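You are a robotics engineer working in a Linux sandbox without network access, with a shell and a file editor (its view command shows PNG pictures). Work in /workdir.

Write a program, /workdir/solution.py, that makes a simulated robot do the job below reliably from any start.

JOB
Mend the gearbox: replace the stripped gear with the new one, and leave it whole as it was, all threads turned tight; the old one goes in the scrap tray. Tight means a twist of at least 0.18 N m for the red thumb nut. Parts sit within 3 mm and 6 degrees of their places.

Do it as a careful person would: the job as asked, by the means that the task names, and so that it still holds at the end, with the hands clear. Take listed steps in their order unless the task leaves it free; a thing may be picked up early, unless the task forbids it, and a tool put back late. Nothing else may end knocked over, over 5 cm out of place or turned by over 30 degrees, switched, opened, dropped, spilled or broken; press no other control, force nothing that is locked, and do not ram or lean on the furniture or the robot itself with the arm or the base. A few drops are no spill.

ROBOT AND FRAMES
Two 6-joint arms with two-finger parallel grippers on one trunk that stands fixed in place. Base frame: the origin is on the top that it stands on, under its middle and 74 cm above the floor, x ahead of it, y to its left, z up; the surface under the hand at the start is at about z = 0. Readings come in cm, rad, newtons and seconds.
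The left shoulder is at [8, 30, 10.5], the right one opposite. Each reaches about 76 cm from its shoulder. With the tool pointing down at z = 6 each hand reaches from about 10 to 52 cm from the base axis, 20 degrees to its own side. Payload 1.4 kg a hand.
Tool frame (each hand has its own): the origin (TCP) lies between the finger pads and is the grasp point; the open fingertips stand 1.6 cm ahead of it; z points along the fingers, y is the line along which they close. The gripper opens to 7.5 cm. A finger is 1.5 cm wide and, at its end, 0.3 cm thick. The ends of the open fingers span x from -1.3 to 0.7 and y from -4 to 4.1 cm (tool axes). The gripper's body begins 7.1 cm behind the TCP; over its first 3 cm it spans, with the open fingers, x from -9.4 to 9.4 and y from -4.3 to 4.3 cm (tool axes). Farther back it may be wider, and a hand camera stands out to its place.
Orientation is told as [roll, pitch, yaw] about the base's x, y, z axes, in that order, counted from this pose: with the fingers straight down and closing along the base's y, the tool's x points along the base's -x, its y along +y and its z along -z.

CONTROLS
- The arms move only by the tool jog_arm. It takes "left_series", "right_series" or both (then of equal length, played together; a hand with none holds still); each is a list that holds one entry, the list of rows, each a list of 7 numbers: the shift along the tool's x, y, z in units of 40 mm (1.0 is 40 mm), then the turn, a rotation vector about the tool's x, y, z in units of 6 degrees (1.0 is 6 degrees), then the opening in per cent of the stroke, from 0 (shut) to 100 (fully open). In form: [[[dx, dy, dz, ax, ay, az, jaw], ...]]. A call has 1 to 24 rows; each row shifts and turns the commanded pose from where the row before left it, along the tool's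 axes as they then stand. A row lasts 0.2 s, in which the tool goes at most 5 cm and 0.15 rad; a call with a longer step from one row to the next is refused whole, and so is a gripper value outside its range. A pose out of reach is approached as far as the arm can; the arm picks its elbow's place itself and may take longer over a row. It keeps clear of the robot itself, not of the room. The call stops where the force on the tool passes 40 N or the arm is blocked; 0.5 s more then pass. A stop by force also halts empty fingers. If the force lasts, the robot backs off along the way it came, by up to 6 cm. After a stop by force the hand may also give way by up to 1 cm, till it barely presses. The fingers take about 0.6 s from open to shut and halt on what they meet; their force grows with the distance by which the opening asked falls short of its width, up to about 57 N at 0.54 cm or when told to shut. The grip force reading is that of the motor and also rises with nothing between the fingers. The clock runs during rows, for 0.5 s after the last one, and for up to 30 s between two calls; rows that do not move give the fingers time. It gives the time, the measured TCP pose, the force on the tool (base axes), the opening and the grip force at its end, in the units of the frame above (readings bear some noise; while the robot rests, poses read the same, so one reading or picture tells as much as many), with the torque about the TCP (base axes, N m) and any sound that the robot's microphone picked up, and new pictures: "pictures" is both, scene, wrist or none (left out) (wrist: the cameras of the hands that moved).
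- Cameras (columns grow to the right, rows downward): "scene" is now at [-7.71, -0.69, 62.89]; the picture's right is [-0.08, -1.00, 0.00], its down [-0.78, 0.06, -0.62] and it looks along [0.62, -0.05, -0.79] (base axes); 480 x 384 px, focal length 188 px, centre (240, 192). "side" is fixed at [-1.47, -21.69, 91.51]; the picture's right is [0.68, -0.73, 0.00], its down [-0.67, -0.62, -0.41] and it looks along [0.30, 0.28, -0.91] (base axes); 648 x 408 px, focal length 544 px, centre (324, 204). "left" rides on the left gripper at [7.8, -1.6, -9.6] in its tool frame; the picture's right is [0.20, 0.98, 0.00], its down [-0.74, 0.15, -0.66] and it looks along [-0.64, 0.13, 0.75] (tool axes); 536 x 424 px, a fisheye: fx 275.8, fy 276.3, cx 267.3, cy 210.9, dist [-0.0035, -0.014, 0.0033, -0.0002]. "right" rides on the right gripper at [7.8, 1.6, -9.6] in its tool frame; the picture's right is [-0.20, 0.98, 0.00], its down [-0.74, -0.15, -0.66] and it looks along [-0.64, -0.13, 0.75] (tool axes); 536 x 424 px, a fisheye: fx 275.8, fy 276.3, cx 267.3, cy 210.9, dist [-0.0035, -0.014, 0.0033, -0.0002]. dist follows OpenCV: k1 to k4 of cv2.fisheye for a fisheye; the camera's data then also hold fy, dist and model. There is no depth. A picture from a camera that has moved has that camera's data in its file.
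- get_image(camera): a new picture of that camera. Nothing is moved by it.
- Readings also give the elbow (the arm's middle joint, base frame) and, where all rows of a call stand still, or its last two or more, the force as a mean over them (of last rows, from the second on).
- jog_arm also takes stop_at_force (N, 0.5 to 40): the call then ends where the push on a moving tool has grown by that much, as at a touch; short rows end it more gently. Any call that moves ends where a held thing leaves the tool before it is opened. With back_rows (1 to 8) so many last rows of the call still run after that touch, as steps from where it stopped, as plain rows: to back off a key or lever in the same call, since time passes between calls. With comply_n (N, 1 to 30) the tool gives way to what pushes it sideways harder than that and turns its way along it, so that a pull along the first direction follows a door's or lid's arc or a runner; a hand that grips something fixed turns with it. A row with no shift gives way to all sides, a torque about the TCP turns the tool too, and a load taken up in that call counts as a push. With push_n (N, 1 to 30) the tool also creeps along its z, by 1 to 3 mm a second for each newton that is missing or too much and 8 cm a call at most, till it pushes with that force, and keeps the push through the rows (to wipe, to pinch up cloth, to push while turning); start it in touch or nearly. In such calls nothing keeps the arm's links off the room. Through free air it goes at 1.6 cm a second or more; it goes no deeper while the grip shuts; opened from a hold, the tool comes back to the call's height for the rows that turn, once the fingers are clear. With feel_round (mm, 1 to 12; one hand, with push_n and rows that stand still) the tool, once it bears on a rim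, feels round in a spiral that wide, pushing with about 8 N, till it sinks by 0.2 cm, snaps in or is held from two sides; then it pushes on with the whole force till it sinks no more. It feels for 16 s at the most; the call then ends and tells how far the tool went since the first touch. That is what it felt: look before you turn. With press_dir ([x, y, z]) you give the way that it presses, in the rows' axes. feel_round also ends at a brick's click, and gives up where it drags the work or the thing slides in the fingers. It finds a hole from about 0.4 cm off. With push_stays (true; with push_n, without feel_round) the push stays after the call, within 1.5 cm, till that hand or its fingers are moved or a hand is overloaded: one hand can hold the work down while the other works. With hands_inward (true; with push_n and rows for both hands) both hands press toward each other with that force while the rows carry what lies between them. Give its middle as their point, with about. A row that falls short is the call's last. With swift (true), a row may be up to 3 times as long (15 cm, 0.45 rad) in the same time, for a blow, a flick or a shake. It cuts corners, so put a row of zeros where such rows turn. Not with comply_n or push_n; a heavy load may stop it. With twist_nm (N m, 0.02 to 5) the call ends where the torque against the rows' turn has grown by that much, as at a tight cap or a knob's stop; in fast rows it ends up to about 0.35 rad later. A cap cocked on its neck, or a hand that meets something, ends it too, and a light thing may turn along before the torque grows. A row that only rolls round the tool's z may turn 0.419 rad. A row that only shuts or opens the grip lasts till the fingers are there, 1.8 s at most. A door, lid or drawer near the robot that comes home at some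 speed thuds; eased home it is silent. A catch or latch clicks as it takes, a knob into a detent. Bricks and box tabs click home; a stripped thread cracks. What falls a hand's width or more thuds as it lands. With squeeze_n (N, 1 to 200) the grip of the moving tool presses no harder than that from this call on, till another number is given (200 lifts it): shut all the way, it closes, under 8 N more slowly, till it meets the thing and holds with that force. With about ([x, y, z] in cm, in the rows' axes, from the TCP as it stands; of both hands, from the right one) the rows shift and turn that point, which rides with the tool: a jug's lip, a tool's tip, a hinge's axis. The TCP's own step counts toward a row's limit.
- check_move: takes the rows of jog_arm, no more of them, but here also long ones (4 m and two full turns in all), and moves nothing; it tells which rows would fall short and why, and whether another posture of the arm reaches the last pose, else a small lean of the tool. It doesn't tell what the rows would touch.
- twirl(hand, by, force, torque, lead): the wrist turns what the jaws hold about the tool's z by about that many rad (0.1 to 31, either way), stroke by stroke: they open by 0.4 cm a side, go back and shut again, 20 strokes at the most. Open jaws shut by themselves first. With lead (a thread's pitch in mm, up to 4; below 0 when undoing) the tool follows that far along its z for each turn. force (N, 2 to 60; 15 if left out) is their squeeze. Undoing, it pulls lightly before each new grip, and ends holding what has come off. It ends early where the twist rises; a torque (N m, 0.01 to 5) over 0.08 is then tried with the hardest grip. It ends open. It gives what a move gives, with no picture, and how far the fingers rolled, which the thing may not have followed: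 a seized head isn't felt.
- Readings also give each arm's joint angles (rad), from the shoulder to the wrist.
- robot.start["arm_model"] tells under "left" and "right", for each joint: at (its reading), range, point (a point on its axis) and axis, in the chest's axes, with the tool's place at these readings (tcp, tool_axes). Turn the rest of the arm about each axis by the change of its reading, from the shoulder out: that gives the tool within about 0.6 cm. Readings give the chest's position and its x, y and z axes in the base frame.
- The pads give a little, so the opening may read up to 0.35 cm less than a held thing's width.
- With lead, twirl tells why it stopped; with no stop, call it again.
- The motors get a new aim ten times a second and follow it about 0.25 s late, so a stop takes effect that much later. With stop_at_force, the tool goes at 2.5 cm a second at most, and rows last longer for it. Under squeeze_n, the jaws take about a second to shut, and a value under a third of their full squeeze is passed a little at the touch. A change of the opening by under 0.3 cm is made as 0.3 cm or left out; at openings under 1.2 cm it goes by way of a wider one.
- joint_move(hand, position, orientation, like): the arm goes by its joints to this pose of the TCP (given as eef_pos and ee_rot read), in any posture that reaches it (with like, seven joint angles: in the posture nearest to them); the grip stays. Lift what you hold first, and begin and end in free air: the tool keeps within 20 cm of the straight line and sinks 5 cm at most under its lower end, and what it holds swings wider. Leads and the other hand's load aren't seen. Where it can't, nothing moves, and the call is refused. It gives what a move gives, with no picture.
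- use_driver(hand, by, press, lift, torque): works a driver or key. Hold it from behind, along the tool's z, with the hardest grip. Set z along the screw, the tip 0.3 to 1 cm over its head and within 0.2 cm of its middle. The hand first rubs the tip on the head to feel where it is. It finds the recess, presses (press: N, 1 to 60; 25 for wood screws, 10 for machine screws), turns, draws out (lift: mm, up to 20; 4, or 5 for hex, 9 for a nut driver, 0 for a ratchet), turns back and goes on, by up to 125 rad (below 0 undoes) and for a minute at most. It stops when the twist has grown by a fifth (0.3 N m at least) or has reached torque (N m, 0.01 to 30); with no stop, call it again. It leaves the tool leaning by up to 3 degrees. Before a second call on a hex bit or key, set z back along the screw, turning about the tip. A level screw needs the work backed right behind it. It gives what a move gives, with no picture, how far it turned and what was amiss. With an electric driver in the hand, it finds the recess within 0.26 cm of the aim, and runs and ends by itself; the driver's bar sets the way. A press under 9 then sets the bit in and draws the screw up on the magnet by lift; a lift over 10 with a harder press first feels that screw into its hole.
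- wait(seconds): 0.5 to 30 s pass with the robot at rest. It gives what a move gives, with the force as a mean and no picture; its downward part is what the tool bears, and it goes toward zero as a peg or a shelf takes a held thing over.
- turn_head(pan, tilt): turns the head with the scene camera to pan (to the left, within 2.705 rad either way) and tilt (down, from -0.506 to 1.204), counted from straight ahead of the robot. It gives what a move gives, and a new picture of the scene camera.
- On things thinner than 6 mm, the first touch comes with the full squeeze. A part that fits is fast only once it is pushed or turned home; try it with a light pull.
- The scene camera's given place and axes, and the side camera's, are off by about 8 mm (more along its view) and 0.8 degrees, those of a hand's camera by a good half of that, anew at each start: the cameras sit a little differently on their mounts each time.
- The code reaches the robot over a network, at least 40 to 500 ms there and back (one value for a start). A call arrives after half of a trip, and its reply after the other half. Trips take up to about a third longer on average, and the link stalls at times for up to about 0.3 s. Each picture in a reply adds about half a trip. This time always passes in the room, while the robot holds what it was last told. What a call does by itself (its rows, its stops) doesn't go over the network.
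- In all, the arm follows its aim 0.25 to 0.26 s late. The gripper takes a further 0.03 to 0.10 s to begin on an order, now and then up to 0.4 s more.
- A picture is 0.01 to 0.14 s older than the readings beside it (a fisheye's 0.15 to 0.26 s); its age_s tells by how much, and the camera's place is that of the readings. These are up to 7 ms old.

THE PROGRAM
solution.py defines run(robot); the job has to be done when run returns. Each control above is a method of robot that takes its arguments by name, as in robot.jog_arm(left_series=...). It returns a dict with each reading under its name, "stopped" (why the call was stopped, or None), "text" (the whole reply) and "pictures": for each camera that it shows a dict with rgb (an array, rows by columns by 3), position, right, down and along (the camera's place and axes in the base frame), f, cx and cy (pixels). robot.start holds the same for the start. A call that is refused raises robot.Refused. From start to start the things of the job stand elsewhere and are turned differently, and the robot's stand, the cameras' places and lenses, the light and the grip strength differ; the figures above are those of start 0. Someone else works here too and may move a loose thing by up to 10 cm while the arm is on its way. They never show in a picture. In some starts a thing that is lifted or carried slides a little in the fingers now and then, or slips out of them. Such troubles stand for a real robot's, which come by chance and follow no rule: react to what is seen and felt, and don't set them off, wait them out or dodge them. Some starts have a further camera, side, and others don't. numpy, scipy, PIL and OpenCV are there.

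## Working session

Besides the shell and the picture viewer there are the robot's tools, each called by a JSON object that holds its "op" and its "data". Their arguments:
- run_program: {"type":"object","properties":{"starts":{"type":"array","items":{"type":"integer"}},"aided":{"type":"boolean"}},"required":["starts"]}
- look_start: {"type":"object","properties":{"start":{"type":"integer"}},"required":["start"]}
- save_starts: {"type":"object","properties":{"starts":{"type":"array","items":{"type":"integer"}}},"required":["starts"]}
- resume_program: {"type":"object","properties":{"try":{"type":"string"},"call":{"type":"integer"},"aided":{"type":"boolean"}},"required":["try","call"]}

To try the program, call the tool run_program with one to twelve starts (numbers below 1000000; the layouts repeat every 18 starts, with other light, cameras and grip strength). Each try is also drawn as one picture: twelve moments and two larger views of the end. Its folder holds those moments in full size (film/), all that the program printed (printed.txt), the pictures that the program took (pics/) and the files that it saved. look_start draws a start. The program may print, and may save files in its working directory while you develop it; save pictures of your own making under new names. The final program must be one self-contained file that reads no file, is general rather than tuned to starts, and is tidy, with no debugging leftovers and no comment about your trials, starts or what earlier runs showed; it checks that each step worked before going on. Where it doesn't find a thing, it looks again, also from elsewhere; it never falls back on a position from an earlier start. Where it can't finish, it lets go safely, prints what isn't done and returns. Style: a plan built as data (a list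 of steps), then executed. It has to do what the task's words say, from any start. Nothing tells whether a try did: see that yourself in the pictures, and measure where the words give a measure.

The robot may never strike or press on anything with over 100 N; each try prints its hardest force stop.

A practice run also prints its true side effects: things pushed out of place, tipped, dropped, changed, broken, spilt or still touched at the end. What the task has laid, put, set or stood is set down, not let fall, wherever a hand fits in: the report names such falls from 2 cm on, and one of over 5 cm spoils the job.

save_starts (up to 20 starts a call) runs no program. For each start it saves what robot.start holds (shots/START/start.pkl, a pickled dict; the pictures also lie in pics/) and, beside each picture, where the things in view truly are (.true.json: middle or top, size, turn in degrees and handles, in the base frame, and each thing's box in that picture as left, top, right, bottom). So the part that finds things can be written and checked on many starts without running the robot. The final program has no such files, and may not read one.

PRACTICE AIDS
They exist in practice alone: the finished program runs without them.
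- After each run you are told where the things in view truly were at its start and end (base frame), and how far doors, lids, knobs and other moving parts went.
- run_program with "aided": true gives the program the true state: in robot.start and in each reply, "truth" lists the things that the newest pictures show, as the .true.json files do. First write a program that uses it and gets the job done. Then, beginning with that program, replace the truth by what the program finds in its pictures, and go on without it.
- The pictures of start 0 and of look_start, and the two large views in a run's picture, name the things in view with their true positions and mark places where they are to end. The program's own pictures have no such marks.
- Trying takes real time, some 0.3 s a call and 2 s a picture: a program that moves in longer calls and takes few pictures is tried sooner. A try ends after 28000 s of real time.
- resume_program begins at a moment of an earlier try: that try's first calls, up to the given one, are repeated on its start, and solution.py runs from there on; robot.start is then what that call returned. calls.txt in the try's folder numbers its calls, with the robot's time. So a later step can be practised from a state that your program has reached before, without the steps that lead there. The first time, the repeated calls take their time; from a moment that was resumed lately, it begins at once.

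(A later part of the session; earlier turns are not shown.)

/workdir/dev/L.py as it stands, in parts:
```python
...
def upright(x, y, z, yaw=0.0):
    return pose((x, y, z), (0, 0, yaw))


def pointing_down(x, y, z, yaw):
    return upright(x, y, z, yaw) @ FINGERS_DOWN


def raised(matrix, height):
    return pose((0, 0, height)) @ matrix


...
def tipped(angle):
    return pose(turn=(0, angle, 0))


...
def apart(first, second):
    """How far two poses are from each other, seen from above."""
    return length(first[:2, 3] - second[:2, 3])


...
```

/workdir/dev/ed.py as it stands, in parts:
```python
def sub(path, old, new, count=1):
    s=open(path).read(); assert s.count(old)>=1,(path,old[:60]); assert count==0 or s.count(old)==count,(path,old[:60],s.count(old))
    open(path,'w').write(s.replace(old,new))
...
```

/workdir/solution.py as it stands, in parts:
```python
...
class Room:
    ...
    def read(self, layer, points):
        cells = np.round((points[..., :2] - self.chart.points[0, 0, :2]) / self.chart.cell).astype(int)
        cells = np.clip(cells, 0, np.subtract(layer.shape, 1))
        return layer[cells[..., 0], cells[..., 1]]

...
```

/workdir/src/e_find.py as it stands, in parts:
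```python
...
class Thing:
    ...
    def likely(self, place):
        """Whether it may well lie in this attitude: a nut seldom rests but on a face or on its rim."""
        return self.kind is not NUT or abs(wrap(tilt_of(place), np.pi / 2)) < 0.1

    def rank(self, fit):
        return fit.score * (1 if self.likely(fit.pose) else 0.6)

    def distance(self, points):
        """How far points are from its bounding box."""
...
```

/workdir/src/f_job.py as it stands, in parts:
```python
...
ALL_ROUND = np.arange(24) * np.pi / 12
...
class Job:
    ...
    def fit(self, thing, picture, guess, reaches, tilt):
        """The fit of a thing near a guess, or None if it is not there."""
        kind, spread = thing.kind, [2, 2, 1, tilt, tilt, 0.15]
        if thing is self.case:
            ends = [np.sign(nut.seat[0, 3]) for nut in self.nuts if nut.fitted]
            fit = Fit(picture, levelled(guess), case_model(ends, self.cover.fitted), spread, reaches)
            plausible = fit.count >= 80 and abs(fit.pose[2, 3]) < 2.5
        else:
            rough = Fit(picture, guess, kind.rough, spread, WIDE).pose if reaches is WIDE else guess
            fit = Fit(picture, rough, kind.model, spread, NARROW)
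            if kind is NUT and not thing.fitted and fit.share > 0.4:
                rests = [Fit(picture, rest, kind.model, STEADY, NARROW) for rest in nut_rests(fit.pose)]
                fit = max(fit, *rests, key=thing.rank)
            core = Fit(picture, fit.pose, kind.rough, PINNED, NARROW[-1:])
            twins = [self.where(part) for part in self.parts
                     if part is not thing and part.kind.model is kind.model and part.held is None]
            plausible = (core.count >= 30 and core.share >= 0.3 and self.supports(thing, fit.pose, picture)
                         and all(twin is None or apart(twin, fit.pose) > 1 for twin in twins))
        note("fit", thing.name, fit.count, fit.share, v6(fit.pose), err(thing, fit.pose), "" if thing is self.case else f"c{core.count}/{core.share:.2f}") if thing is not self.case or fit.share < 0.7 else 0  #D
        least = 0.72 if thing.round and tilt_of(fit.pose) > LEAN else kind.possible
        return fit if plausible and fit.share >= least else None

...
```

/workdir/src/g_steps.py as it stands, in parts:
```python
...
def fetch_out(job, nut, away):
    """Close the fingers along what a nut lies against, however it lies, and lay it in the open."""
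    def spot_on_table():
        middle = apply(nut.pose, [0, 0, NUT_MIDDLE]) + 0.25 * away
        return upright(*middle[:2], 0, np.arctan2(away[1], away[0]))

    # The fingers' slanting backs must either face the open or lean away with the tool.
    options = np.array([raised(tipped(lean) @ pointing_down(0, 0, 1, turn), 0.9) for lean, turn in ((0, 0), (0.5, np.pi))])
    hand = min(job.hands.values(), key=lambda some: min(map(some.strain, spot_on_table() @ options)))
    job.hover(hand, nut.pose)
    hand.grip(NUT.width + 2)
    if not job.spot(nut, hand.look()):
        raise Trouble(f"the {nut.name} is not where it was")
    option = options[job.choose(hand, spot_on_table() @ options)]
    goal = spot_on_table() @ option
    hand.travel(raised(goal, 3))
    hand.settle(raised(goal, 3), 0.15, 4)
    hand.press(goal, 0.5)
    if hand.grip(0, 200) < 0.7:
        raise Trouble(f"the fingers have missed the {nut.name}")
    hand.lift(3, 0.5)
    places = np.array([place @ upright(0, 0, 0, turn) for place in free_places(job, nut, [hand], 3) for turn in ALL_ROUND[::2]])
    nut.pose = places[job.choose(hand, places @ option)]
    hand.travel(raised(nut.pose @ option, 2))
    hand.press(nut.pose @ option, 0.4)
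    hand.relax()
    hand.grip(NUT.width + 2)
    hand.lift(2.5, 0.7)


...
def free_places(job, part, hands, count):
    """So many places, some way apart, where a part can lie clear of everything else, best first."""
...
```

```bash
cd /workdir && sed -n 331,600p src/g_steps.py; cat src/z_main.py src/mk.py src/xm.py src/xn.py src/xw.py src/xs.py
```

```text
    fits = filter(None, [job.fit(nut, picture, guess, reaches, 0.03) for reaches in (NARROW, WIDE)])
    places = [inverse(job.case.pose) @ fit.pose for fit in sorted(fits, key=lambda fit: -fit.count)]
    return places[0][2, 3] if places and apart(places[0], nut.seat) < 0.4 else None


def straddle(job, hand, nut, end):
    """Put the open fingers round a nut on its stud, at one end of their roll."""
    job.make_way(hand)
    hand.grip(opening(nut))
    sweep = over_stud(job, hand, nut)
    hand.travel(at_stud(job, nut, COVER_TOP + 2, np.mean(sweep)))
    height = nut_height(job, nut, follow_up(job, hand, job.case))
    if height is None:
        nut.pose = job.where(nut)
        job.seek(nut)
        nut.fitted = apart(nut.pose, job.where(nut)) < 1.5
        raise Trouble(f"the {nut.name} does not show on its stud")
    hand.move(at_stud(job, nut, height + 2, sweep[end]), 1)
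    hand.settle(at_stud(job, nut, height + 2, sweep[end]), 0.25, 3)
    hand.move(at_stud(job, nut, height, sweep[end]), 0.6)
    return sweep, height


def comes_away(hand):
    """Pull lightly. If what the hand holds stays, so does the hand."""
    start, before = hand.pose_at(hand.goal), hand.tool()[2, 3]
    hand.press(raised(upright_tool(start), before + 1.0 - start[2, 3]), 0.4)
    note("pull", hand.tool()[2, 3] - before, hand.reading("force"))  #D
    if hand.tool()[2, 3] - before > 0.55:
        return True
    hand.press(start, 0.6)
    return False


def unscrew(job, nut, hand):
    """Undo a nut stroke by stroke; the hand ends holding it."""
    (low, high), height = straddle(job, hand, nut, 0)
    note("unscrew", nut.name, np.degrees(high - low), height)  #D
    while height < STUD_TOP + 0.4:
        hand.settle(at_stud(job, nut, min(height, STUD_TOP), low), 0.12, 1)
        close_on(hand, nut)
        hand.roll(low - high)
        height += PITCH * (high - low) / (2 * np.pi)
        if height > STUD_TOP - 0.45 and comes_away(hand):
            note("off at", height)  #D
            take_up(hand, nut, hand.tool() @ inverse(grasps(nut)[0]))
            return
        hand.grip(NUT.width + 1.2)
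        hand.roll(high - low)
    raise Trouble(f"the {nut.name} does not come off")


def start_thread(job, nut, hand):
    """Set a nut on its stud and turn it until the thread has taken."""
    hold(job, nut, hand)
    low, high = over_stud(job, hand, nut)
    turn = high - yaw_of(job.case.pose @ nut.seat @ inverse(nut.held))
    top = line_up(job, hand, raised(nut.seat, STUD_TOP - COVER_TOP) @ upright(0, 0, 0, turn), 0.35)
    hand.press(raised(top, -0.9), 0.25)
    note("on stud", hand.tool()[:3, 3] - top[:3, 3], hand.reading("force"))  #D
    hand.roll(high - low)
    if comes_away(hand):
        raise Trouble(f"the {nut.name} has not taken the thread")
    let_go(hand)
    nut.fitted = True


def turn_by_feel(hand, span):
    """Do up the gripped nut by at most span, in shorter steps the harder it goes. Returns the twist reached."""
    step, twist = 0.12, 0.0
    while span > 0.05 and twist <= TIGHT:
        hand.roll(min(step, span))
        twist = hand.twist(TIGHT - 0.08)
        note("turn", step, twist, hand.reading("force"), (hand.aim - hand.joints())[5] * 1e3)  #D
        span -= step
        step = np.clip((TIGHT + 0.1 - twist) / SPRING, 0.1, 0.7)
    return twist


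def do_up(job, nut, hand):
    """Turn a nut stroke by stroke until it is tight. Returns the twist reached."""
    (low, high), height = straddle(job, hand, nut, 1)
    note("do up", nut.name, np.degrees(high - low), height)  #D
    while height > COVER_TOP - 0.4:
        start = at_stud(job, nut, max(height, COVER_TOP), high)
        hand.move(start, 1)
        hand.settle(start, 0.12, 1)
        close_on(hand, nut)
        twist = turn_by_feel(hand, high - low)
        note("stroke", height, twist > TIGHT, tr("case"))  #D
        hand.grip(NUT.width + 1.2)
        if twist > TIGHT:
            hand.lift(2)
            return twist
        height -= PITCH * (high - low) / (2 * np.pi)
    raise Trouble(f"the {nut.name} does not get tight")


# ------------------------------------------------------------ fitting parts

def line_up(job, hand, seat, height):
    """Hold the load just over a pose in the gearbox's frame. Returns the tool's pose with the load there."""
    part = hand.load
    for attempt in range(4):
        goal = job.case.pose @ seat @ inverse(part.held)
        hand.travel(raised(goal, height))
        hand.settle(raised(goal, height), 0.05)
        job.watch(hand, follow_up(job, hand, job.case))
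        miss = apart(hand.tool() @ part.held, job.case.pose @ raised(seat, height))
        note("line up", miss, err(part, hand.tool() @ part.held), err(job.case, job.case.pose))  #D
        if miss < 0.08 + 0.03 * attempt:
            break
    return job.case.pose @ seat @ inverse(part.held)


def spiral(count):
    """Shifts that spread evenly outward from none."""
    return [upright(0, 0, 0, 2.4 * k)[:3, 0] * 0.075 * np.sqrt(k) for k in range(count)]


def find_way_in(job, hand, seat, clearance):
    """Touch down lightly, further and further round the aim, until the load sinks in.

    Returns the tool's pose for the load on its seat.
    """
    for index, shift in enumerate(spiral(22)):
        if index % 6 == 0:
            home = line_up(job, hand, seat, clearance + 0.3)
        beside = pose(shift) @ home
        hand.move(raised(beside, clearance + 0.3), 0.3)
        hand.settle(raised(beside, clearance + 0.3), 0.05, 4)
        hand.press(raised(beside, clearance - 0.7), 0.2)
        note("peck", index, hand.tool()[:3, 3] - raised(home, clearance)[:3, 3], shift[:2], hand.reading("force"))  #D
        if hand.tool()[2, 3] < home[2, 3] + clearance - 0.35:
            return pose((*(hand.tool() - home)[:2, 3], 0)) @ home
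        hand.move(raised(beside, clearance + 0.9), 0.4)
    raise Trouble(f"the {hand.load.name} does not find its way in")


def press_home(job, hand, seat, clearance, wiggle):
    """Push the load down onto its seat, turning it to and fro where it sticks, and let go."""
    part, home = hand.load, find_way_in(job, hand, seat, clearance)
    hand.press(raised(home, -0.8), 0.25)
    for turn in (0, wiggle, -2 * wiggle, wiggle):
        if turn:
            hand.roll(turn, 0.04)
        note("press", hand.tool()[2, 3] - home[2, 3], hand.reading("force"))  #D
        if hand.tool()[2, 3] - home[2, 3] < 0.25:
            let_go(hand)
            return
    hand.move(raised(home, clearance + 0.9), 0.4)
    raise Trouble(f"the {part.name} does not go down onto its seat")


def check_seated(job, hand, part):
    picture = follow_up(job, hand, job.case)
    part.pose = job.case.pose @ part.seat
    if not job.spot(part, picture):
        raise Trouble(f"the {part.name} does not show on its seat")
    off = inverse(job.case.pose @ part.seat) @ part.pose
    note("seated", part.name, v6(off))  #D
    if length(off[:2, 3]) > 0.3 or off[2, 3] > 0.35:
        raise Trouble(f"the {part.name} is not on its seat")
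    part.fitted = True


# ----------------------------------------------------------------- the steps

def set_aside(job, part):
    hand = job.holder(part) or job.nearest_hand(job.where(part))
    hold(job, part, hand)
    park(job, hand, [hand])


def tell_ends_apart(job):
    """The gearbox is alike from both ends, but for its gears: see on which side the stripped one is."""
    hand = job.nearest_hand(job.case.pose, job.tray.pose)
    options = [pointing_down(0, 0, 9, turn) for turn in ALL_ROUND]
    job.approach(hand, job.case, options, 3 * crosswise(options))
    picture = follow_up(job, hand, job.case)
    flips = [upright(0, 0, 0, turn) for turn in (0, np.pi)]
    fits = [job.fit(job.old, picture, job.case.pose @ flip @ job.old.seat, NARROW, 0.03) for flip in flips]
    counts = [fit.count if fit else 0 for fit in fits]
    if max(counts) == 0:
        raise Trouble("the stripped gear does not show")
    flip = flips[int(np.argmax(counts))]
    job.case.pose = job.case.pose @ flip
    for part in (job.cover, *job.nuts):
        part.seat = flip @ part.seat


def scrap(job, part):
    if job.tray.pose is None:
        job.seek(job.tray)
    hand = job.nearest_hand(job.tray.pose)
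    hold(job, part, hand)
    floor = upright(0, 0, 0.4)
    option = job.approach(hand, job.tray, [floor @ upright(0, 0, 0, turn) @ inverse(part.held) for turn in ALL_ROUND])
    set_down(job, hand, job.tray.pose @ option @ part.held)
    hand.lift(4)
    picture = hand.look()
    if not job.spot(job.tray, picture) or not job.tray.covers(part.pose):
        raise Trouble(f"the {part.name} is not in the tray")


def meshing_turn(job, hand, picture):
    """How to turn the held gear in the gearbox's frame so that its teeth fall between the large gear's."""
    large = tooth_phase(picture, job.case.pose @ upright(GEARS[2][0], 0, WELL_FLOOR), 26, 2.65, 0.4, -BLUE)
    own = tooth_phase(picture, hand.tool() @ hand.load.held, 22, 2.0, GEAR_DISC, RED)
    note("teeth", np.degrees([large, own]))  #D
    return np.pi / 22 - 26 / 22 * large - own


def fit_gear(job, gear):
    if gear.pose is None:
        job.seek(gear)
    hand = job.nearest_hand(job.case.pose, gear.pose)
    hold(job, gear, hand)
    options = [gear.seat @ upright(0, 0, 0, turn) @ inverse(gear.held) for turn in ALL_ROUND]
    seat = job.approach(hand, job.case, options, crosswise(options)) @ gear.held
    picture = follow_up(job, hand, job.case)
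    job.watch(hand, picture)
    turn = wrap(meshing_turn(job, hand, picture) - yaw_of(seat), 2 * np.pi / 22)
    press_home(job, hand, gear.seat @ upright(0, 0, 0, yaw_of(seat) + turn), GEAR_HEIGHT, 0.12)
    check_seated(job, hand, gear)


def fit_cover(job, cover):
    hand = job.nearest_hand(job.case.pose, cover.pose)
    hold(job, cover, hand)
    options = [cover.seat @ upright(0, 0, 0, turn) @ inverse(cover.held) for turn in (0, np.pi)]
    seat = job.approach(hand, job.case, options, np.array([0, 15])) @ cover.held
    job.watch(hand, hand.look())
    press_home(job, hand, seat, STUD_TOP - CASE_TOP, 0.02)
    cover.seat = seat
    check_seated(job, hand, cover)


def screw_on(job, nut):
    hand = job.nearest_hand(job.case.pose @ nut.seat)
    if not nut.fitted:
        start_thread(job, nut, hand)
    twist = do_up(job, nut, hand)
    height = nut_height(job, nut, follow_up(job, hand, job.case))
    note("tight at", height)  #D
    if height is None:
        raise Trouble(f"the {nut.name} does not show on its stud")
    if height > COVER_TOP + 0.3:
        unscrew(job, nut, hand)
        raise Trouble(f"the {nut.name} got tight before it was down on the cover")
    print(f"The {nut.name} is tight at {twist:.2f} N m.")


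# ------------------------------------------------------------------ the plan

Step = namedtuple("Step", "words action names", defaults=[()])
PLAN = [
    Step("look over the table", survey),
    Step("draw the hands back", draw_back),
    Step("calibrate the left hand", calibrate, ["left"]),
    Step("calibrate the right hand", calibrate, ["right"]),
    Step("undo the right nut", set_aside, ["right nut"]),
    Step("undo the left nut", set_aside, ["left nut"]),
    Step("lift the cover off", set_aside, ["cover"]),
    Step("find the stripped gear", tell_ends_apart),
    Step("put the stripped gear in the scrap tray", scrap, ["stripped gear"]),
    Step("fit the new gear", fit_gear, ["new gear"]),
    Step("fit the cover", fit_cover, ["cover"]),
    Step("screw the right nut on tight", screw_on, ["right nut"]),
    Step("screw the left nut on tight", screw_on, ["left nut"]),
    Step("take the hands clear", draw_back),
]
TRIES = 8


def empty_hands(job):
    """Set down what the hands hold."""
    for hand in job.hands.values():
        if hand.load:
            park(job, hand, [hand])


def carry_out(job, step):
    """Try a step until it works, now and then with a fresh grip. Returns whether it did."""
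    job.shunned = []
    for attempt in range(1, TRIES + 1):
        try:
            note("==", step.words)  #D
            stash(job, step)  #D
            job.recover()
            if attempt % 3 == 0:
                empty_hands(job)
            step.action(job, *map(job.named, step.names))
            return True
        except Trouble as trouble:
            print(f"Attempt {attempt} to {step.words} failed: {trouble}.")
            note("TROUBLE", trouble)  #D
            job.shunned.append(job.chosen)
    return False


def give_up(job):
    """Set down what the hands hold and take them clear."""
    for action in (Job.recover, empty_hands, Job.make_way):
        with suppress(Trouble):
            action(job)


def run(robot):
    job = Job(robot)
    for index, step in enumerate(PLAN):
        if not carry_out(job, step):
            give_up(job)
            print(f"Not done: {'; '.join(step.words for step in PLAN[index:])}.")
            return
    print("The gearbox is mended.")
import sys,glob,os
# mk.py [main.py] [resume_run call]   |   mk.py final      (xm.py = the job with logging)
os.chdir('/workdir/src');a=sys.argv[1:]
parts=sorted(glob.glob('[a-h]_*.py'));lib=''.join(open(p).read() for p in parts)+open('z_main.py').read()
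if a and a[0]=='final':
    open('../solution.py','w').write(''.join(l for l in lib.splitlines(True) if not l.rstrip().endswith('#D')))
else:
    lib+=open('dbg.py').read();open('/workdir/dev/L.py','w').write(lib)
    if a: open('../solution.py','w').write(lib+open(a[0]).read()+(f"\nRESUME=('{a[1]}',{a[2]})\n" if len(a)>1 else ''))
run0=run
def run(robot):
    r=Log(robot)
    try: run0(r)
    finally: r.save()
# harness: let a nut fall with a tilt over random places, several times, and have it put back upright
import random
RNG=random.Random()
def where(part): return [(t['centre'],t['tilt']) for t in truths(TNAME[part.name]) if t['centre'][2]<6 or part.kind is not NUT]
def drop(job,part):
    hand=job.nearest_hand(job.where(part));hold(job,part,hand);park_at=[p for p in free_places(job,part,[hand],40)]
    for _ in range(200):
        u=RNG.random();a=job.case.pose[:2,3];b=RNG.choice(park_at[:300])[:2,3];xy=b if u<.5 else a+(b-a)*RNG.uniform(.3,1);place=upright(*xy,0)
        bearing=hand.chain.polar(place)[1];lean=RNG.uniform(*LEANS_AT)
        p=upright(*place[:2,3],RNG.uniform(*HEIGHT),bearing+RNG.choice((1,-1))*np.pi/2)@tipped(RNG.choice((1,-1))*lean)@FINGERS_DOWN
        if apply(p,[-4.4,0,-24])[0]<36 and hand.strain(p)<15 and min(t.distance(apply(p,GRIPPER)).min() for t in job.lying())>2 and apply(p,GRIPPER)[:,2].min()>(4 if job.room.read(job.room.open,apply(p,GRIPPER)).min()>2 else 10) and hand.allows(p): break
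    else: raise Trouble('harness: no pose')
    hand.travel(p);at=(hand.tool()@part.held)[:3,3]
    hand.grip(part.kind.width+1);hand.grip(0);hand.link.call('wait',seconds=1.5);hand.link.call('get_image',camera='scene')
    note('DROP',part.name,at,lean,where(part));hand.start_afresh();job.recover()
def NUTLIKE(job,part): return part
LEANS_AT=(.7,1.15);HEIGHT=(8,12)
def run(robot):
    r=Log(robot);RNG.seed(int(r.start['pictures']['scene']['rgb'].sum()));job=Job(r)
    try:
        for step in PLAN[:4]: assert carry_out(job,step)
        for name in NAMES:
            part=job.named(name)
            if not carry_out(job,Step('drop',drop,[name])): break
            ok=carry_out(job,Step('recover',set_aside,[name]));job.make_way();r.get_image(camera='scene');note('END',ok,where(part),tr('gearbox case','blue spares'))
            if not ok: break
        give_up(job)
    finally: r.save()
NAMES=['left nut']*3+['right nut']*3
# harness: lay a nut against the gearbox or tray (flat, or dropped beside it), and have it put back upright in the open
import random
RNG=random.Random()
def where(part): return [(t['centre'],t['tilt']) for t in truths(TNAME[part.name]) if t['centre'][2]<6 or part.kind is not NUT]
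def drop(job,part):
    hand=job.nearest_hand(job.where(part));hold(job,part,hand)
    for _ in range(300):
        th=RNG.choice([job.case,job.case,job.tray]);ax=RNG.choice([0,1,1]);s=RNG.choice([1,-1]);loc=np.zeros(3);loc[ax]=s*(th.kind.half[ax]+RNG.uniform(1.6,3));loc[1-ax]=RNG.uniform(-.8,.8)*th.kind.half[1-ax]
        away=s*th.pose[:3,ax];xy=apply(th.pose,loc)[:2];lean=RNG.uniform(.2,.8)
        p=upright(*xy,RNG.uniform(6,9),np.arctan2(away[1],away[0])+RNG.uniform(-.8,.8))@tipped(lean)@pointing_down(0,0,0,RNG.choice([0,np.pi]))
        if apply(p,[-4.4,0,-24])[0]<36 and hand.strain(p)<15 and min(t.distance(apply(p,GRIPPER)).min() for t in job.lying())>.8 and apply(p,GRIPPER)[:,2].min()>3 and job.room.read(job.room.open,apply(p,GRIPPER)).min()>1 and hand.allows(p): break
    else: raise Trouble('harness: no pose')
    hand.travel(p);at=(hand.tool()@part.held)[:3,3]
    hand.grip(part.kind.width+1);hand.grip(0);hand.link.call('wait',seconds=1.5);hand.link.call('get_image',camera='scene')
    note('DROP',part.name,at,lean,where(part));hand.start_afresh();job.recover()
def run(robot):
    r=Log(robot);RNG.seed(int(r.start['pictures']['scene']['rgb'].sum()));job=Job(r)
    try:
        for step in PLAN[:4]: assert carry_out(job,step)
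        for name in NAMES:
            part=job.named(name)
            if not carry_out(job,Step('drop',drop,[name])): break
            ok=carry_out(job,Step('recover',set_aside,[name]));job.make_way();r.get_image(camera='scene');note('END',ok,where(part),tr('gearbox case','blue spares'))
            if not ok: break
        give_up(job)
    finally: r.save()
NAMES=['left nut']*3+['right nut']*3
# resume a harness run at a stashed 'recover' state, for the nut that is loose
def run(robot):
    old=robot.start;r=Log(robot);r.log=list(r.old);r.old=[]
    job=Job(r);job.link.readings=[o for _,_,o in r.log if 'left_eef_pos' in o][-1];restore(job,*RESUME)
    try:
        part=[n for n in job.nuts if not n.fitted and not n.known][0]
        ok=carry_out(job,Step('recover',set_aside,[part.name]));job.make_way();r.get_image(camera='scene');note('END',ok,[(t['centre'],t['tilt']) for t in truths('thumb nut')])
    finally: r.save()
```

```bash
cd /workdir && cat dev/t24.py; echo ------; cat dev/t34.py; echo ------; cat dev/t25.py; echo -----; cat dev/ed.py; echo ----; cat dev/t20.py; echo ----; cat dev/t33.sh; cat src/dbg.py; ls; ls runs 2>/dev/null | tail -5
```

```text
# offline test of Job.spot: t24.py NAME stale|near [every]
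from L import *
import L,sys,time,functools
from multiprocessing import Pool
FITS=[]
L.note=lambda *a:FITS.append(a[2:7]) if a[0]=='fit' else None
np.set_printoptions(precision=1,suppress=True)
name,mode=sys.argv[1:3];every=int(sys.argv[3]) if len(sys.argv)>3 else 1
SET=[x for x in pickle.load(open('set.pkl','rb')) if x['what']=='fit' and name in x['name']][::every]
class R: start=pickle.load(open('/workdir/shots/0/start.pkl','rb'))
def one(k):
    x=SET[k];job=Job(R);restore(job,x['run'],x['state']);p=getpic([(0,0,x['o'])],0);th=job.named(x['name']);rng=np.random.default_rng(k)
    T=[t for t in p.truth if TNAME[th.name] in t['name'] and 'centre' in t];C=[t for t in p.truth if 'gearbox case' in t['name'] and 'centre' in t]
    m=re.search(r'\[([^\]]*)\] e',x['line'][6:]);g=np.array(m.group(1).split(),float)
    if not T: return None
    t=min(T,key=lambda t:length(g[:2]-t['centre'][:2]))
    if t['tilt']>90 or length(np.subtract(t['centre'][:2],p.tool[:2,3]))>9 or (th.kind is NUT and t['centre'][2]>6 and 'fit the' not in x['step']): return None
    if C and apart(job.case.pose,upright(*C[0]['centre']))>2: return None
    for q in job.parts: q.held=None
    th.fitted=False
    # offset of the hand's frame, from the gearbox
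    off=job.case.pose[:2,3]-C[0]['centre'][:2] if C else np.zeros(2)
    z=t['centre'][2]-th.kind.top/2;yaw=np.radians(t['yaw'])
    if mode=='stale': th.pose=upright(*(off+t['centre'][:2]+rng.normal(0,1.5,2)),0,yaw+rng.normal(0,.15))
    else: th.pose=upright(*(off+t['centre'][:2]+rng.normal(0,.3,2)),z+rng.normal(0,.2),yaw+rng.normal(0,.02))
    FITS.clear();t0=time.process_time();ok=job.spot(th,p);dt=time.process_time()-t0
    e=apply(th.pose,[0,0,th.kind.top/2])-t['centre']-np.r_[off,0]
    return x['run'],x['i'],ok,e,np.degrees(tilt_of(th.pose)),t['tilt'],t['centre'][2],dt,max(FITS,key=lambda f:f[0]*f[1]**2)[:2],[(f[1],int(f[4][1:].split('/')[0]),float(f[4].split('/')[1]),length(apply(from_vector(np.r_[f[2][:3],np.radians(f[2][3:])]),[0,0,th.kind.top/2])-t['centre']-np.r_[off,0])) for f in FITS if f[1]>=th.kind.possible]
with Pool(2) as P: res=[r for r in P.map(one,range(len(SET))) if r]
bad=[r for r in res if not r[2] or length(r[3][:2])>2.7 or abs(r[3][2])>.8 or abs(r[4]-r[5])>7.5]
print(name,mode,len(res),'missed',sum(not r[2] for r in res),'wrong',sum(r[2] for r in bad),'cpu',np.percentile([r[7] for r in res],[50,100]),'z err',np.percentile([r[3][2] for r in res if r[2]],[2,16,50,84,98]).round(2))
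for r in bad[:14]: print('  ',r[0],r[1],r[2],r[3],'tilt %.0f/%.0f z %.1f'%r[4:7],'%d/%.2f'%r[8])
for lab,sel in (('low',lambda r:r[5]<7 and r[6]<3),('high',lambda r:r[5]<7 and r[6]>3),('tilted',lambda r:r[5]>=7)):
    v=np.array([r[8] for r in res if sel(r) and not any(r is b for b in bad)]).reshape(-1,2)
    if len(v): print(lab,len(v),'count',np.percentile(v[:,0],[0,10,50]),'share',np.percentile(v[:,1]*100,[0,10,25,50]))
A=np.array([f for r in res for f in r[9]]);g=A[A[:,3]<1.5];print('core of true',np.percentile(g[:,1],[0,2,10]),np.percentile(g[:,2]*100,[0,2,10]),'false',[tuple(np.round(x,2).tolist()) for x in A[A[:,3]>2.8]][:25])
------
# offline: spot loose nuts in the logged pictures of the nut-drop runs, from a stale pose.  t34.py MIX [every]
from L import *
import L as M,sys,os,time
from multiprocessing import Pool
M.note=lambda *a:None
if not os.path.exists('nset.pkl'):
    S=[]
    for run in ('028_start1','028_start3','029_start12','029_start5','029_start8','031_start12','031_start8','032_start12','033_start8'):
        L=load(run);st=sorted(pickle.load(open(f'../runs/{run}/states.pkl','rb')));seen=[]
        for i,(c,k,o) in enumerate(L):
            if 'dbg' not in o or i<{'032':136,'033':532}.get(run[:3],130): continue
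            p=getpic(L,i);T=[t for t in p.truth if 'thumb nut' in t['name'] and 'centre' in t and t['centre'][2]<1.9]
            T=[t for t in T if length(np.subtract(t['centre'][:2],p.tool[:2,3]))<8 and p.tool[2,3]>3 and p.width>3]
            if not T: continue
            key=np.r_[T[0]['centre'],T[0]['tilt']/10,p.pose[:3,3]/3]
            if any(length(key-q)<1 for q in seen): continue
            seen.append(key);S.append(dict(run=run,i=i,o=o,t=T[0],state=max(s for s in st if s<=i),others=[t for t in p.truth if 'thumb nut' in t['name'] and 'centre' in t and t is not T[0]]))
    pickle.dump(S,open('nset.pkl','wb'))
S=pickle.load(open('nset.pkl','rb'))[::int(sys.argv[2]) if len(sys.argv)>2 else 1]
mix=eval(sys.argv[1]);cy=M.cylinder_outline
if mix is not None: M.cylinder_outline=lambda eye,r,b,t,s,m,c:cy(eye,r,b,t,s,np.array(mix,float),c)
class R: start=pickle.load(open('/workdir/shots/0/start.pkl','rb'))
def one(k):
    x=S[k];job=Job(R);restore(job,x['run'],x['state']);p=getpic([(0,0,x['o'])],0);rng=np.random.default_rng(k);t=x['t']
    for q in job.parts: q.held=None
    th,other=job.nuts
    if length(job.where(other)[:2,3]-t['centre'][:2])<length(job.where(th)[:2,3]-t['centre'][:2]) and not other.fitted or th.fitted and not other.fitted: th,other=other,th
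    th.fitted=False;th.known=False;th.pose=upright(*(t['centre'][:2]+rng.normal(0,2,2)),0)
    t0=time.process_time();ok=job.spot(th,p,.15);dt=time.process_time()-t0
    f=Fit(p,th.pose,nut_model,PINNED,(2,))
    return x['run'],x['i'],ok,apply(th.pose,[0,0,.7])-t['centre'],np.degrees(tilt_of(th.pose)),t['tilt'],f.share,dt
with Pool(2) as P: res=P.map(one,range(len(S)))
bad=[r for r in res if not r[2] or length(r[3][:2])>2.8 or abs(r[3][2])>.9 or abs(r[4]-r[5])>15]
print(sys.argv[1],len(res),'missed',sum(not r[2] for r in res),'wrong',sum(r[2] for r in bad),'cpu',np.percentile([r[7] for r in res],[50,100]).round(1),'share',np.percentile([r[6] for r in res if r[2]],[2,10,50]).round(2),'z',np.percentile([r[3][2] for r in res if r[2]],[2,16,50,84,98]).round(2))
print('  ','; '.join('%s:%d %s %.0f/%d z%.1f %.2f'%(r[0][1:3]+r[0][9:],r[1],'ok' if r[2] else 'miss',r[4],r[5],r[3][2],r[6]) for r in bad[:24]))
------
import ast,re,collections,sys
src=open('/workdir/solution.py').read()
tree=ast.parse(src)
words=collections.Counter(re.findall(r'[A-Za-z_]\w*',src))
for n in ast.walk(tree):
    if isinstance(n,(ast.FunctionDef,ast.ClassDef)) and words[n.name]<2: print('unused def',n.name)
    if isinstance(n,ast.FunctionDef):
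        st={x.id for x in ast.walk(n) if isinstance(x,ast.Name) and isinstance(x.ctx,ast.Store)}
        ld={x.id for x in ast.walk(n) if isinstance(x,ast.Name) and isinstance(x.ctx,ast.Load)}
        args={a.arg for a in n.args.args}
        u=(st|args)-ld-{'_','self'}
        if u: print('unused local',n.name,u)
for n in tree.body:
    if isinstance(n,ast.Assign):
        for x in ast.walk(n):
            if isinstance(x,ast.Name) and isinstance(x.ctx,ast.Store) and words[x.id]<2: print('unused global',x.id)
sa={x.attr for x in ast.walk(tree) if isinstance(x,ast.Attribute) and isinstance(x.ctx,ast.Store)}
la={x.attr for x in ast.walk(tree) if isinstance(x,ast.Attribute) and isinstance(x.ctx,ast.Load)}
print('attrs never read',sa-la)
for i,l in enumerate(src.splitlines(),1):
    if len(l)>120: print('long',i,len(l))
    if l!=l.rstrip(): print('trailing',i)
    if re.search(r'#D|note\(|pickle|truth|open\(',l): print('left',i,l)
-----
def sub(path, old, new, count=1):
    s=open(path).read(); assert s.count(old)>=1,(path,old[:60]); assert count==0 or s.count(old)==count,(path,old[:60],s.count(old))
    open(path,'w').write(s.replace(old,new))
def block(path, start, end, new):
    s=open(path).read();a=s.index(start);b=s.index(end,a+1) if end else len(s)
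    open(path,'w').write(s[:a]+new+s[b:])
----
# summary of settle quality, pecks, twists over a run
import sys,glob,re,numpy as np
np.set_printoptions(precision=2,suppress=True,linewidth=200)
S=[];F=[]
for d in sorted(glob.glob(f'/workdir/runs/{sys.argv[1]}_start*'),key=lambda d:int(d.split('start')[-1])):
    N=open(d+'/notes.txt').read().split('\n');num=lambda l:[float(x) for x in re.findall(r'-?\d*\.?\d+',l[l.index(']')+1:])]
    pk=[];step=''
    for l in N:
        if '==' in l: step=l
        if ' settle ' in l: S.append(num(l))
        if ' peck ' in l:
            if num(l)[0]==0: pk.append(0)
            pk[-1]+=1
        if ' turn ' in l: F.append(num(l)[1])
    tw=[f'{num(l)[0]:.2f}>{np.mean(num(l)):.2f}' for l in N if 'twists' in l and len(num(l))==3 and np.mean(num(l))>.32]
    print(d.split('/')[-1],'calls',N[-2].split(']')[0][1:],'pecks',pk,'tw',tw,'h',[l.split()[-1] for l in N if 'tight at' in l],'off',[l.split()[-1] for l in N if 'off at' in l],'|','; '.join(l.split('TROUBLE')[0]+l.split('TROUBLE')[1][5:60] for l in N if 'TROUBLE' in l),*[l for l in N if 'SOUND' in l][:3])
S=np.array(S)
for tol in (.05,.07,.12):
    s=S[S[:,0]==tol];e=np.hypot(s[:,3],s[:,4]);print('settle',tol,len(s),'tries',s[:,1].mean().round(1),'exhausted',(s[:,1]==s[:,2]).mean().round(2),'err',np.percentile(e,[50,90,100]))
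F=np.array(F);print('free twist',np.percentile(F,[1,16,50,84,95]))
----
# compact story of a nut-drop run
for r in "$@"; do echo "--- $r"; grep -E 'DROP|END|TROUBLE|STOP|seek' /workdir/runs/$r/notes.txt | sed -E 's/ \[\[gearbox c.*//; s/(left|right) nut //; s/\.[0-9][0-9]//g' | cut -c1-110 | awk '/seek/{printf "s%s,%s ", $3,$4; next}{print "\n"$0}' | grep -v '^$' | cut -c1-300; done
RESUME=None
class Log:
    def __init__(s,robot):
        s.old=[]
        if RESUME: s.old=pickle.load(open(f'/workdir/runs/{RESUME[0]}/log.pkl','rb'))[:RESUME[1]+1]
        s.start=s.old[0][2] if s.old else robot.start
        s.r=robot;s.log=[('start',{},s.start)];s.Refused=robot.Refused;s.notes=[];s.states={};s.truth=s.start.get('truth') or []
        global LOG;LOG=s
    def __getattr__(s,n):
        f=getattr(s.r,n)
        def g(**k):
            if len(s.log)<len(s.old):
                m,k0,o=s.old[len(s.log)];assert m==n,('replay differs',len(s.log),m,n)
                for key in k0:
                    if key.endswith('series'): assert np.shape(k0[key])==np.shape(k[key]) and np.allclose(k0[key],k[key],atol=0.02),('replay rows differ',len(s.log))
            else: o=f(**k)
            s.log.append((n,k,o))
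            if o.get('pictures') and o.get('truth') is not None: s.truth=o['truth']
            for l in o.get('text','').split('\n'):
                if any(w in l for w in ('sound','heard','microphone')): note('SOUND',l)
            return o
        return g
    def save(s): pickle.dump(s.log,open('log.pkl','wb'));pickle.dump(s.states,open('states.pkl','wb'));open('notes.txt','w').write('\n'.join(s.notes)+'\n')
LOG=None
def _f(a):
    if isinstance(a,(float,np.floating)): return f'{a:.2f}'
    if isinstance(a,(np.ndarray,list,tuple)): return '['+' '.join(_f(x) for x in a)+']'
    return str(a)
def note(*a):
    t=' '.join(map(_f,a))
    if LOG is None: print(t)
    else: LOG.notes.append(f'[{len(LOG.log)-1}] '+t)
def truths(n): return [t for t in LOG.truth if n in t['name'] and 'centre' in t]
def tr(*names): return [(t['name'][:9],t['centre'],t['yaw'],t['tilt']) for n in names for t in truths(n)]
def v6(T):
    v=to_vector(T);return np.r_[v[:3],np.degrees(v[3:])]
def sheet(ims,cols,path='/workdir/dev/v.png'):
    h=max(i.shape[0] for i in ims);w=max(i.shape[1] for i in ims);rows=(len(ims)+cols-1)//cols;S=np.zeros((h*rows,w*cols,3),np.uint8)
    for k,i in enumerate(ims): S[k//cols*h:k//cols*h+i.shape[0],k%cols*w:k%cols*w+i.shape[1]]=i
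    cv2.imwrite(path,S[...,::-1])
def drawfit(pic,f,z=3,box=None):
    edges,pixels,weight,miss,inv=f.dbg;P=pic.pixels(apply(f.pose,edges[:,:3]))
    if box is None: lo=np.maximum(P[inv].min(0)-12,0).astype(int);hi=(P[inv].max(0)+12).astype(int)
    else: lo,hi=np.array(box[:2]),np.array(box[2:])
    im=cv2.resize(pic.rgb[lo[1]:hi[1],lo[0]:hi[0]],None,fx=z,fy=z,interpolation=cv2.INTER_CUBIC)
    for p,w,r,v in zip(P-lo,weight,miss,inv):
        if v: cv2.circle(im,tuple(int(round(x*16)) for x in (p+.5)*z-.5),16,(0,255,0) if w>0 and abs(r)<0.8 else (0,255,255),-1,cv2.LINE_AA,4)
    return im
def keep(hand,picture):
    if LOG: LOG.log[-1][2]['dbg']=dict(side=hand.side,pose=picture.pose,mount=hand.mount,width=picture.width,tool=hand.tool(),free=np.packbits(picture.free))
def load(run): return pickle.load(open(f'/workdir/runs/{run}/log.pkl','rb'))
def getpic(L,i):
    o=L[i][2];d=o['dbg'];p=Picture(o['pictures'][d['side']]);p.pose=d['pose'];p.width=d['width'];p.tool=d['tool'];p.truth=o.get('truth');p.free=np.unpackbits(d['free'])[:p.free.size].reshape(p.free.shape);return p
TNAME={'gearbox':'gearbox case','scrap tray':'scrap tray','cover':'gearbox cover','right nut':'thumb nut','left nut':'thumb nut','stripped gear':'stripped gear','new gear':'new gear'}
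def err(thing,P):
    if LOG is None: return ''
    ts=truths(TNAME[thing.name])
    if not ts: return ''
    t=min(ts,key=lambda t:length(P[:2,3]-t['centre'][:2]))
    return 'e'+_f(np.r_[P[:2,3]-t['centre'][:2],P[2,3]-t['foot_top_z'][0]])+(f" y{np.degrees(wrap(yaw_of(P)-np.radians(t['yaw']),np.pi)):.0f}" if not thing.round else '')+(f" tilt{t['tilt']}" if t['tilt'] else '')
def lags(hand,path,lead):
    if LOG is None or len(path)<4: return
    LOG.log[-1][2]['lag']=dict(side=hand.side,way=np.where(np.abs(lead)>=LAG*.99,np.sign(lead),0),lag=hand.aim-hand.joints(),load=hand.load and hand.load.name,jaw=hand.jaw,q=hand.goal)
def stash(job,step):
    if LOG is None: return
    idx=len(LOG.log)-1
    st=dict(step=step.words,hands={s:dict({k:v for k,v in vars(h).items() if k not in('link','chain','load')},load=h.load and h.load.name,shift=h.chain.shift.copy()) for s,h in job.hands.items()},
        things={t.name:dict(pose=t.pose,held=t.held,seat=t.seat,fitted=t.fitted,known=t.known) for t in [job.case,job.tray,*job.parts]},working=[h.side for h in job.working],
        room=job.room and dict(flat=job.room.flat,open=job.room.open,points=job.room.chart.points,cell=job.room.chart.cell,landmark=job.room.landmark))
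    LOG.states[idx]=pickle.dumps(st)
def restore(job,run,call):
    st=pickle.loads(pickle.load(open(f'/workdir/runs/{run}/states.pkl','rb'))[call])
    for t in [job.case,job.tray,*job.parts]: vars(t).update(st['things'][t.name])
    for s,h in job.hands.items(): vars(h).update(st['hands'][s]);h.load=h.load and job.named(h.load);h.chain.relocate(vars(h).get('shift',0*h.chain.shift))
    job.working=[job.hands[s] for s in st['working']];r=st['room']
    if r:
        job.room=Room.__new__(Room);job.room.chart=Chart.__new__(Chart);vars(job.room).update(flat=r['flat'],open=r['open'],landmark=r.get('landmark'));vars(job.room.chart).update(points=r['points'],cell=r['cell'])
    return st['step']
__pycache__
dev
pics
runs
shots
solution.py
src
start0
031_start12
031_start8
032_start12
033_start8
rep
```

```bash
cd /workdir; nproc; df -h /workdir | tail -1
```

```text
2
/dev/vda        252G   11G   72G  13% /
```

```bash
cd /workdir && cp -r src dev/src033 && cd dev && python3 - <<'E'
from ed import *
sub('../src/e_find.py','''    def rank(self, fit):
        return fit.score * (1 if self.likely(fit.pose) else 0.6)
''','''    def rank(self, fit):
        """A fit's score, less for an odd attitude and for being far from where the thing was last seen."""
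        return fit.score * (1 if self.likely(fit.pose) else 0.6) / (1 + apart(fit.pose, self.pose) / 30)
''')
sub('../src/f_job.py','apart(twin, fit.pose) > 1 for','apart(twin, fit.pose) > 1.8 for')
sub('../src/g_steps.py','''    options = np.array([raised(tipped(lean) @ pointing_down(0, 0, 1, turn), 0.9) for lean, turn in ((0, 0), (0.5, np.pi))])
''','''    ways = (0, 0), (0.5, np.pi)
    options = np.array([raised(tipped(lean) @ pointing_down(0, 0, 1, turn), 0.9) for lean, turn in ways])
''')
sub('../src/g_steps.py','''    places = np.array([place @ upright(0, 0, 0, turn) for place in free_places(job, nut, [hand], 3) for turn in ALL_ROUND[::2]])
''','''    places = free_places(job, nut, [hand], 3)
    places = np.array([place @ upright(0, 0, 0, turn) for place in places for turn in ALL_ROUND[::2]])
''')
E
cd /workdir && python3 src/mk.py && cd dev && time python3 t34.py None 1
```

```text
None 226 missed 7 wrong 10 cpu [1.2 3.6] share [0.72 0.82 0.95] z [-0.92 -0.47 -0.19  0.1   0.41]
   283:147 ok 91/90 z-1.0 0.98; 283:151 ok 91/90 z-0.9 0.92; 283:166 ok 93/90 z-1.0 0.91; 283:192 ok 89/90 z-0.9 0.95; 2912:765 ok 21/90 z-0.3 0.64; 2912:1025 ok 180/180 z0.5 0.94; 295:254 miss 0/180 z0.0 0.00; 298:413 ok 94/90 z-1.4 0.86; 3112:141 miss 0/180 z0.0 0.00; 3112:153 miss 0/180 z0.0 0.00; 318:542 ok 91/90 z-1.2 0.82; 318:548 miss 0/90 z-0.6 0.09; 318:610 miss 0/90 z-0.6 0.07; 338:543 miss 0/90 z-0.6 0.00; 338:547 miss 0/90 z-0.6 0.09; 338:571 ok 92/90 z0.9 0.79; 338:629 ok 0/90 z-0.4 0.82
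real	2m57.767s
user	5m47.897s
sys	0m1.817s
```

```bash
cd /workdir/dev && (time python3 t24.py cover near 3; python3 t24.py cover stale 3; python3 t24.py "new gear" stale 3; python3 t24.py "stripped" near 3; python3 t24.py nut near 4; python3 t24.py nut stale 4) 2>&1 | cut -c1-260
```

```text
cover near 108 missed 2 wrong 1 cpu [1.9 3.2] z err [-0.3 -0.1  0.1  0.1  0.2]
   022_start10 381 False [ 0.3 -0.9 -0.1] tilt 0/51 z 3.6 99/0.36
   022_start10 426 True [-0.1  0.5 -0.8] tilt 47/47 z 3.5 147/0.57
   022_start10 437 False [0.1 0.1 0.3] tilt 0/47 z 3.5 120/0.46
low 46 count [144. 175. 213.] share [59.7 78.7 81.4 88.5]
high 12 count [132.  156.1 168. ] share [58.6 60.1 69.1 72.6]
tilted 47 count [140.  188.2 205. ] share [52.7 68.9 80.7 82.9]
core of true [35.  54.8 64. ] [42.  55.6 58. ] false [(0.52, 44.0, 0.62, 15.73)]

real	1m25.739s
user	2m41.923s
sys	0m2.022s
cover stale 108 missed 3 wrong 1 cpu [2.1 3.2] z err [-0.3 -0.1  0.1  0.1  0.2]
   022_start10 381 False [ 1.3 -4.5 -2.5] tilt 0/51 z 3.6 118/0.42
   022_start10 426 True [-0.1  0.5 -0.8] tilt 47/47 z 3.5 147/0.57
   022_start10 437 False [ 0.5  0.7 -2.3] tilt 0/47 z 3.5 124/0.49
   022_start10 605 False [-0.9 -1.6 -5.2] tilt 0/0 z 6.4 155/0.45
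low 46 count [131. 175. 213.] share [60.3 78.7 81.4 88.3]
high 11 count [153. 156. 169.] share [58.6 68.4 70.  71.7]
tilted 47 count [138.  188.2 205. ] share [52.1 69.5 80.4 82.9]
core of true [51. 54. 63.] [42.  52.6 58. ] false [(0.51, 11.0, 0.17, 7.52), (0.52, 10.0, 0.14, 7.49)]
new gear stale 22 missed 0 wrong 0 cpu [0.1 1.1] z err [-0.6 -0.4 -0.2 -0.   0.2]
low 12 count [ 65.   81.3 105. ] share [77.8 79.4 87.3 92.9]
high 8 count [84.  84.7 89.5] share [78.3 83.5 86.9 87.6]
tilted 2 count [70.  72.2 81. ] share [63.3 65.7 69.1 74.9]
core of true [62.  62.5 69.6] [57.  57.5 64.3] false [(0.67, 56.0, 0.67, 21.99)]
stripped near 9 missed 0 wrong 0 cpu [0.1 0.5] z err [-0.6 -0.5 -0.3 -0.3 -0.2]
low 3 count [102. 103. 107.] share [86.5 88.2 90.8 95. ]
high 6 count [82.  82.5 84.5] share [70.  71.7 73.6 75.7]
core of true [66.  71.5 79.3] [52.  54.3 58.6] false []
nut near 18 missed 0 wrong 0 cpu [0.1 3.3] z err [-0.7 -0.7 -0.4 -0.3 -0.2]
low 17 count [94. 94. 94.] share [100. 100. 100. 100.]
tilted 1 count [78. 78. 78.] share [92.5 92.5 92.5 92.5]
core of true [67.  67.8 73.4] [64.  70.2 86.4] false []
nut stale 18 missed 0 wrong 0 cpu [0.1 3.1] z err [-0.7 -0.7 -0.4 -0.3 -0.2]
low 17 count [94. 94. 94.] share [100. 100. 100. 100.]
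tilted 1 count [83. 83. 83.] share [88. 88. 88. 88.]
core of true [67.  68.3 74.6] [64.  69.3 88. ] false [(0.86, 62.0, 0.61, 21.61), (0.9, 85.0, 0.9, 23.74), (0.58, 50.0, 0.56, 28.36), (0.86, 83.0, 0.86, 25.44), (0.88, 83.0, 0.88, 25.38)]
```

```bash
cd /workdir && python3 src/mk.py xw.py && python3 -c "import ast;ast.parse(open('solution.py').read())"
```

```text
(no output)
```

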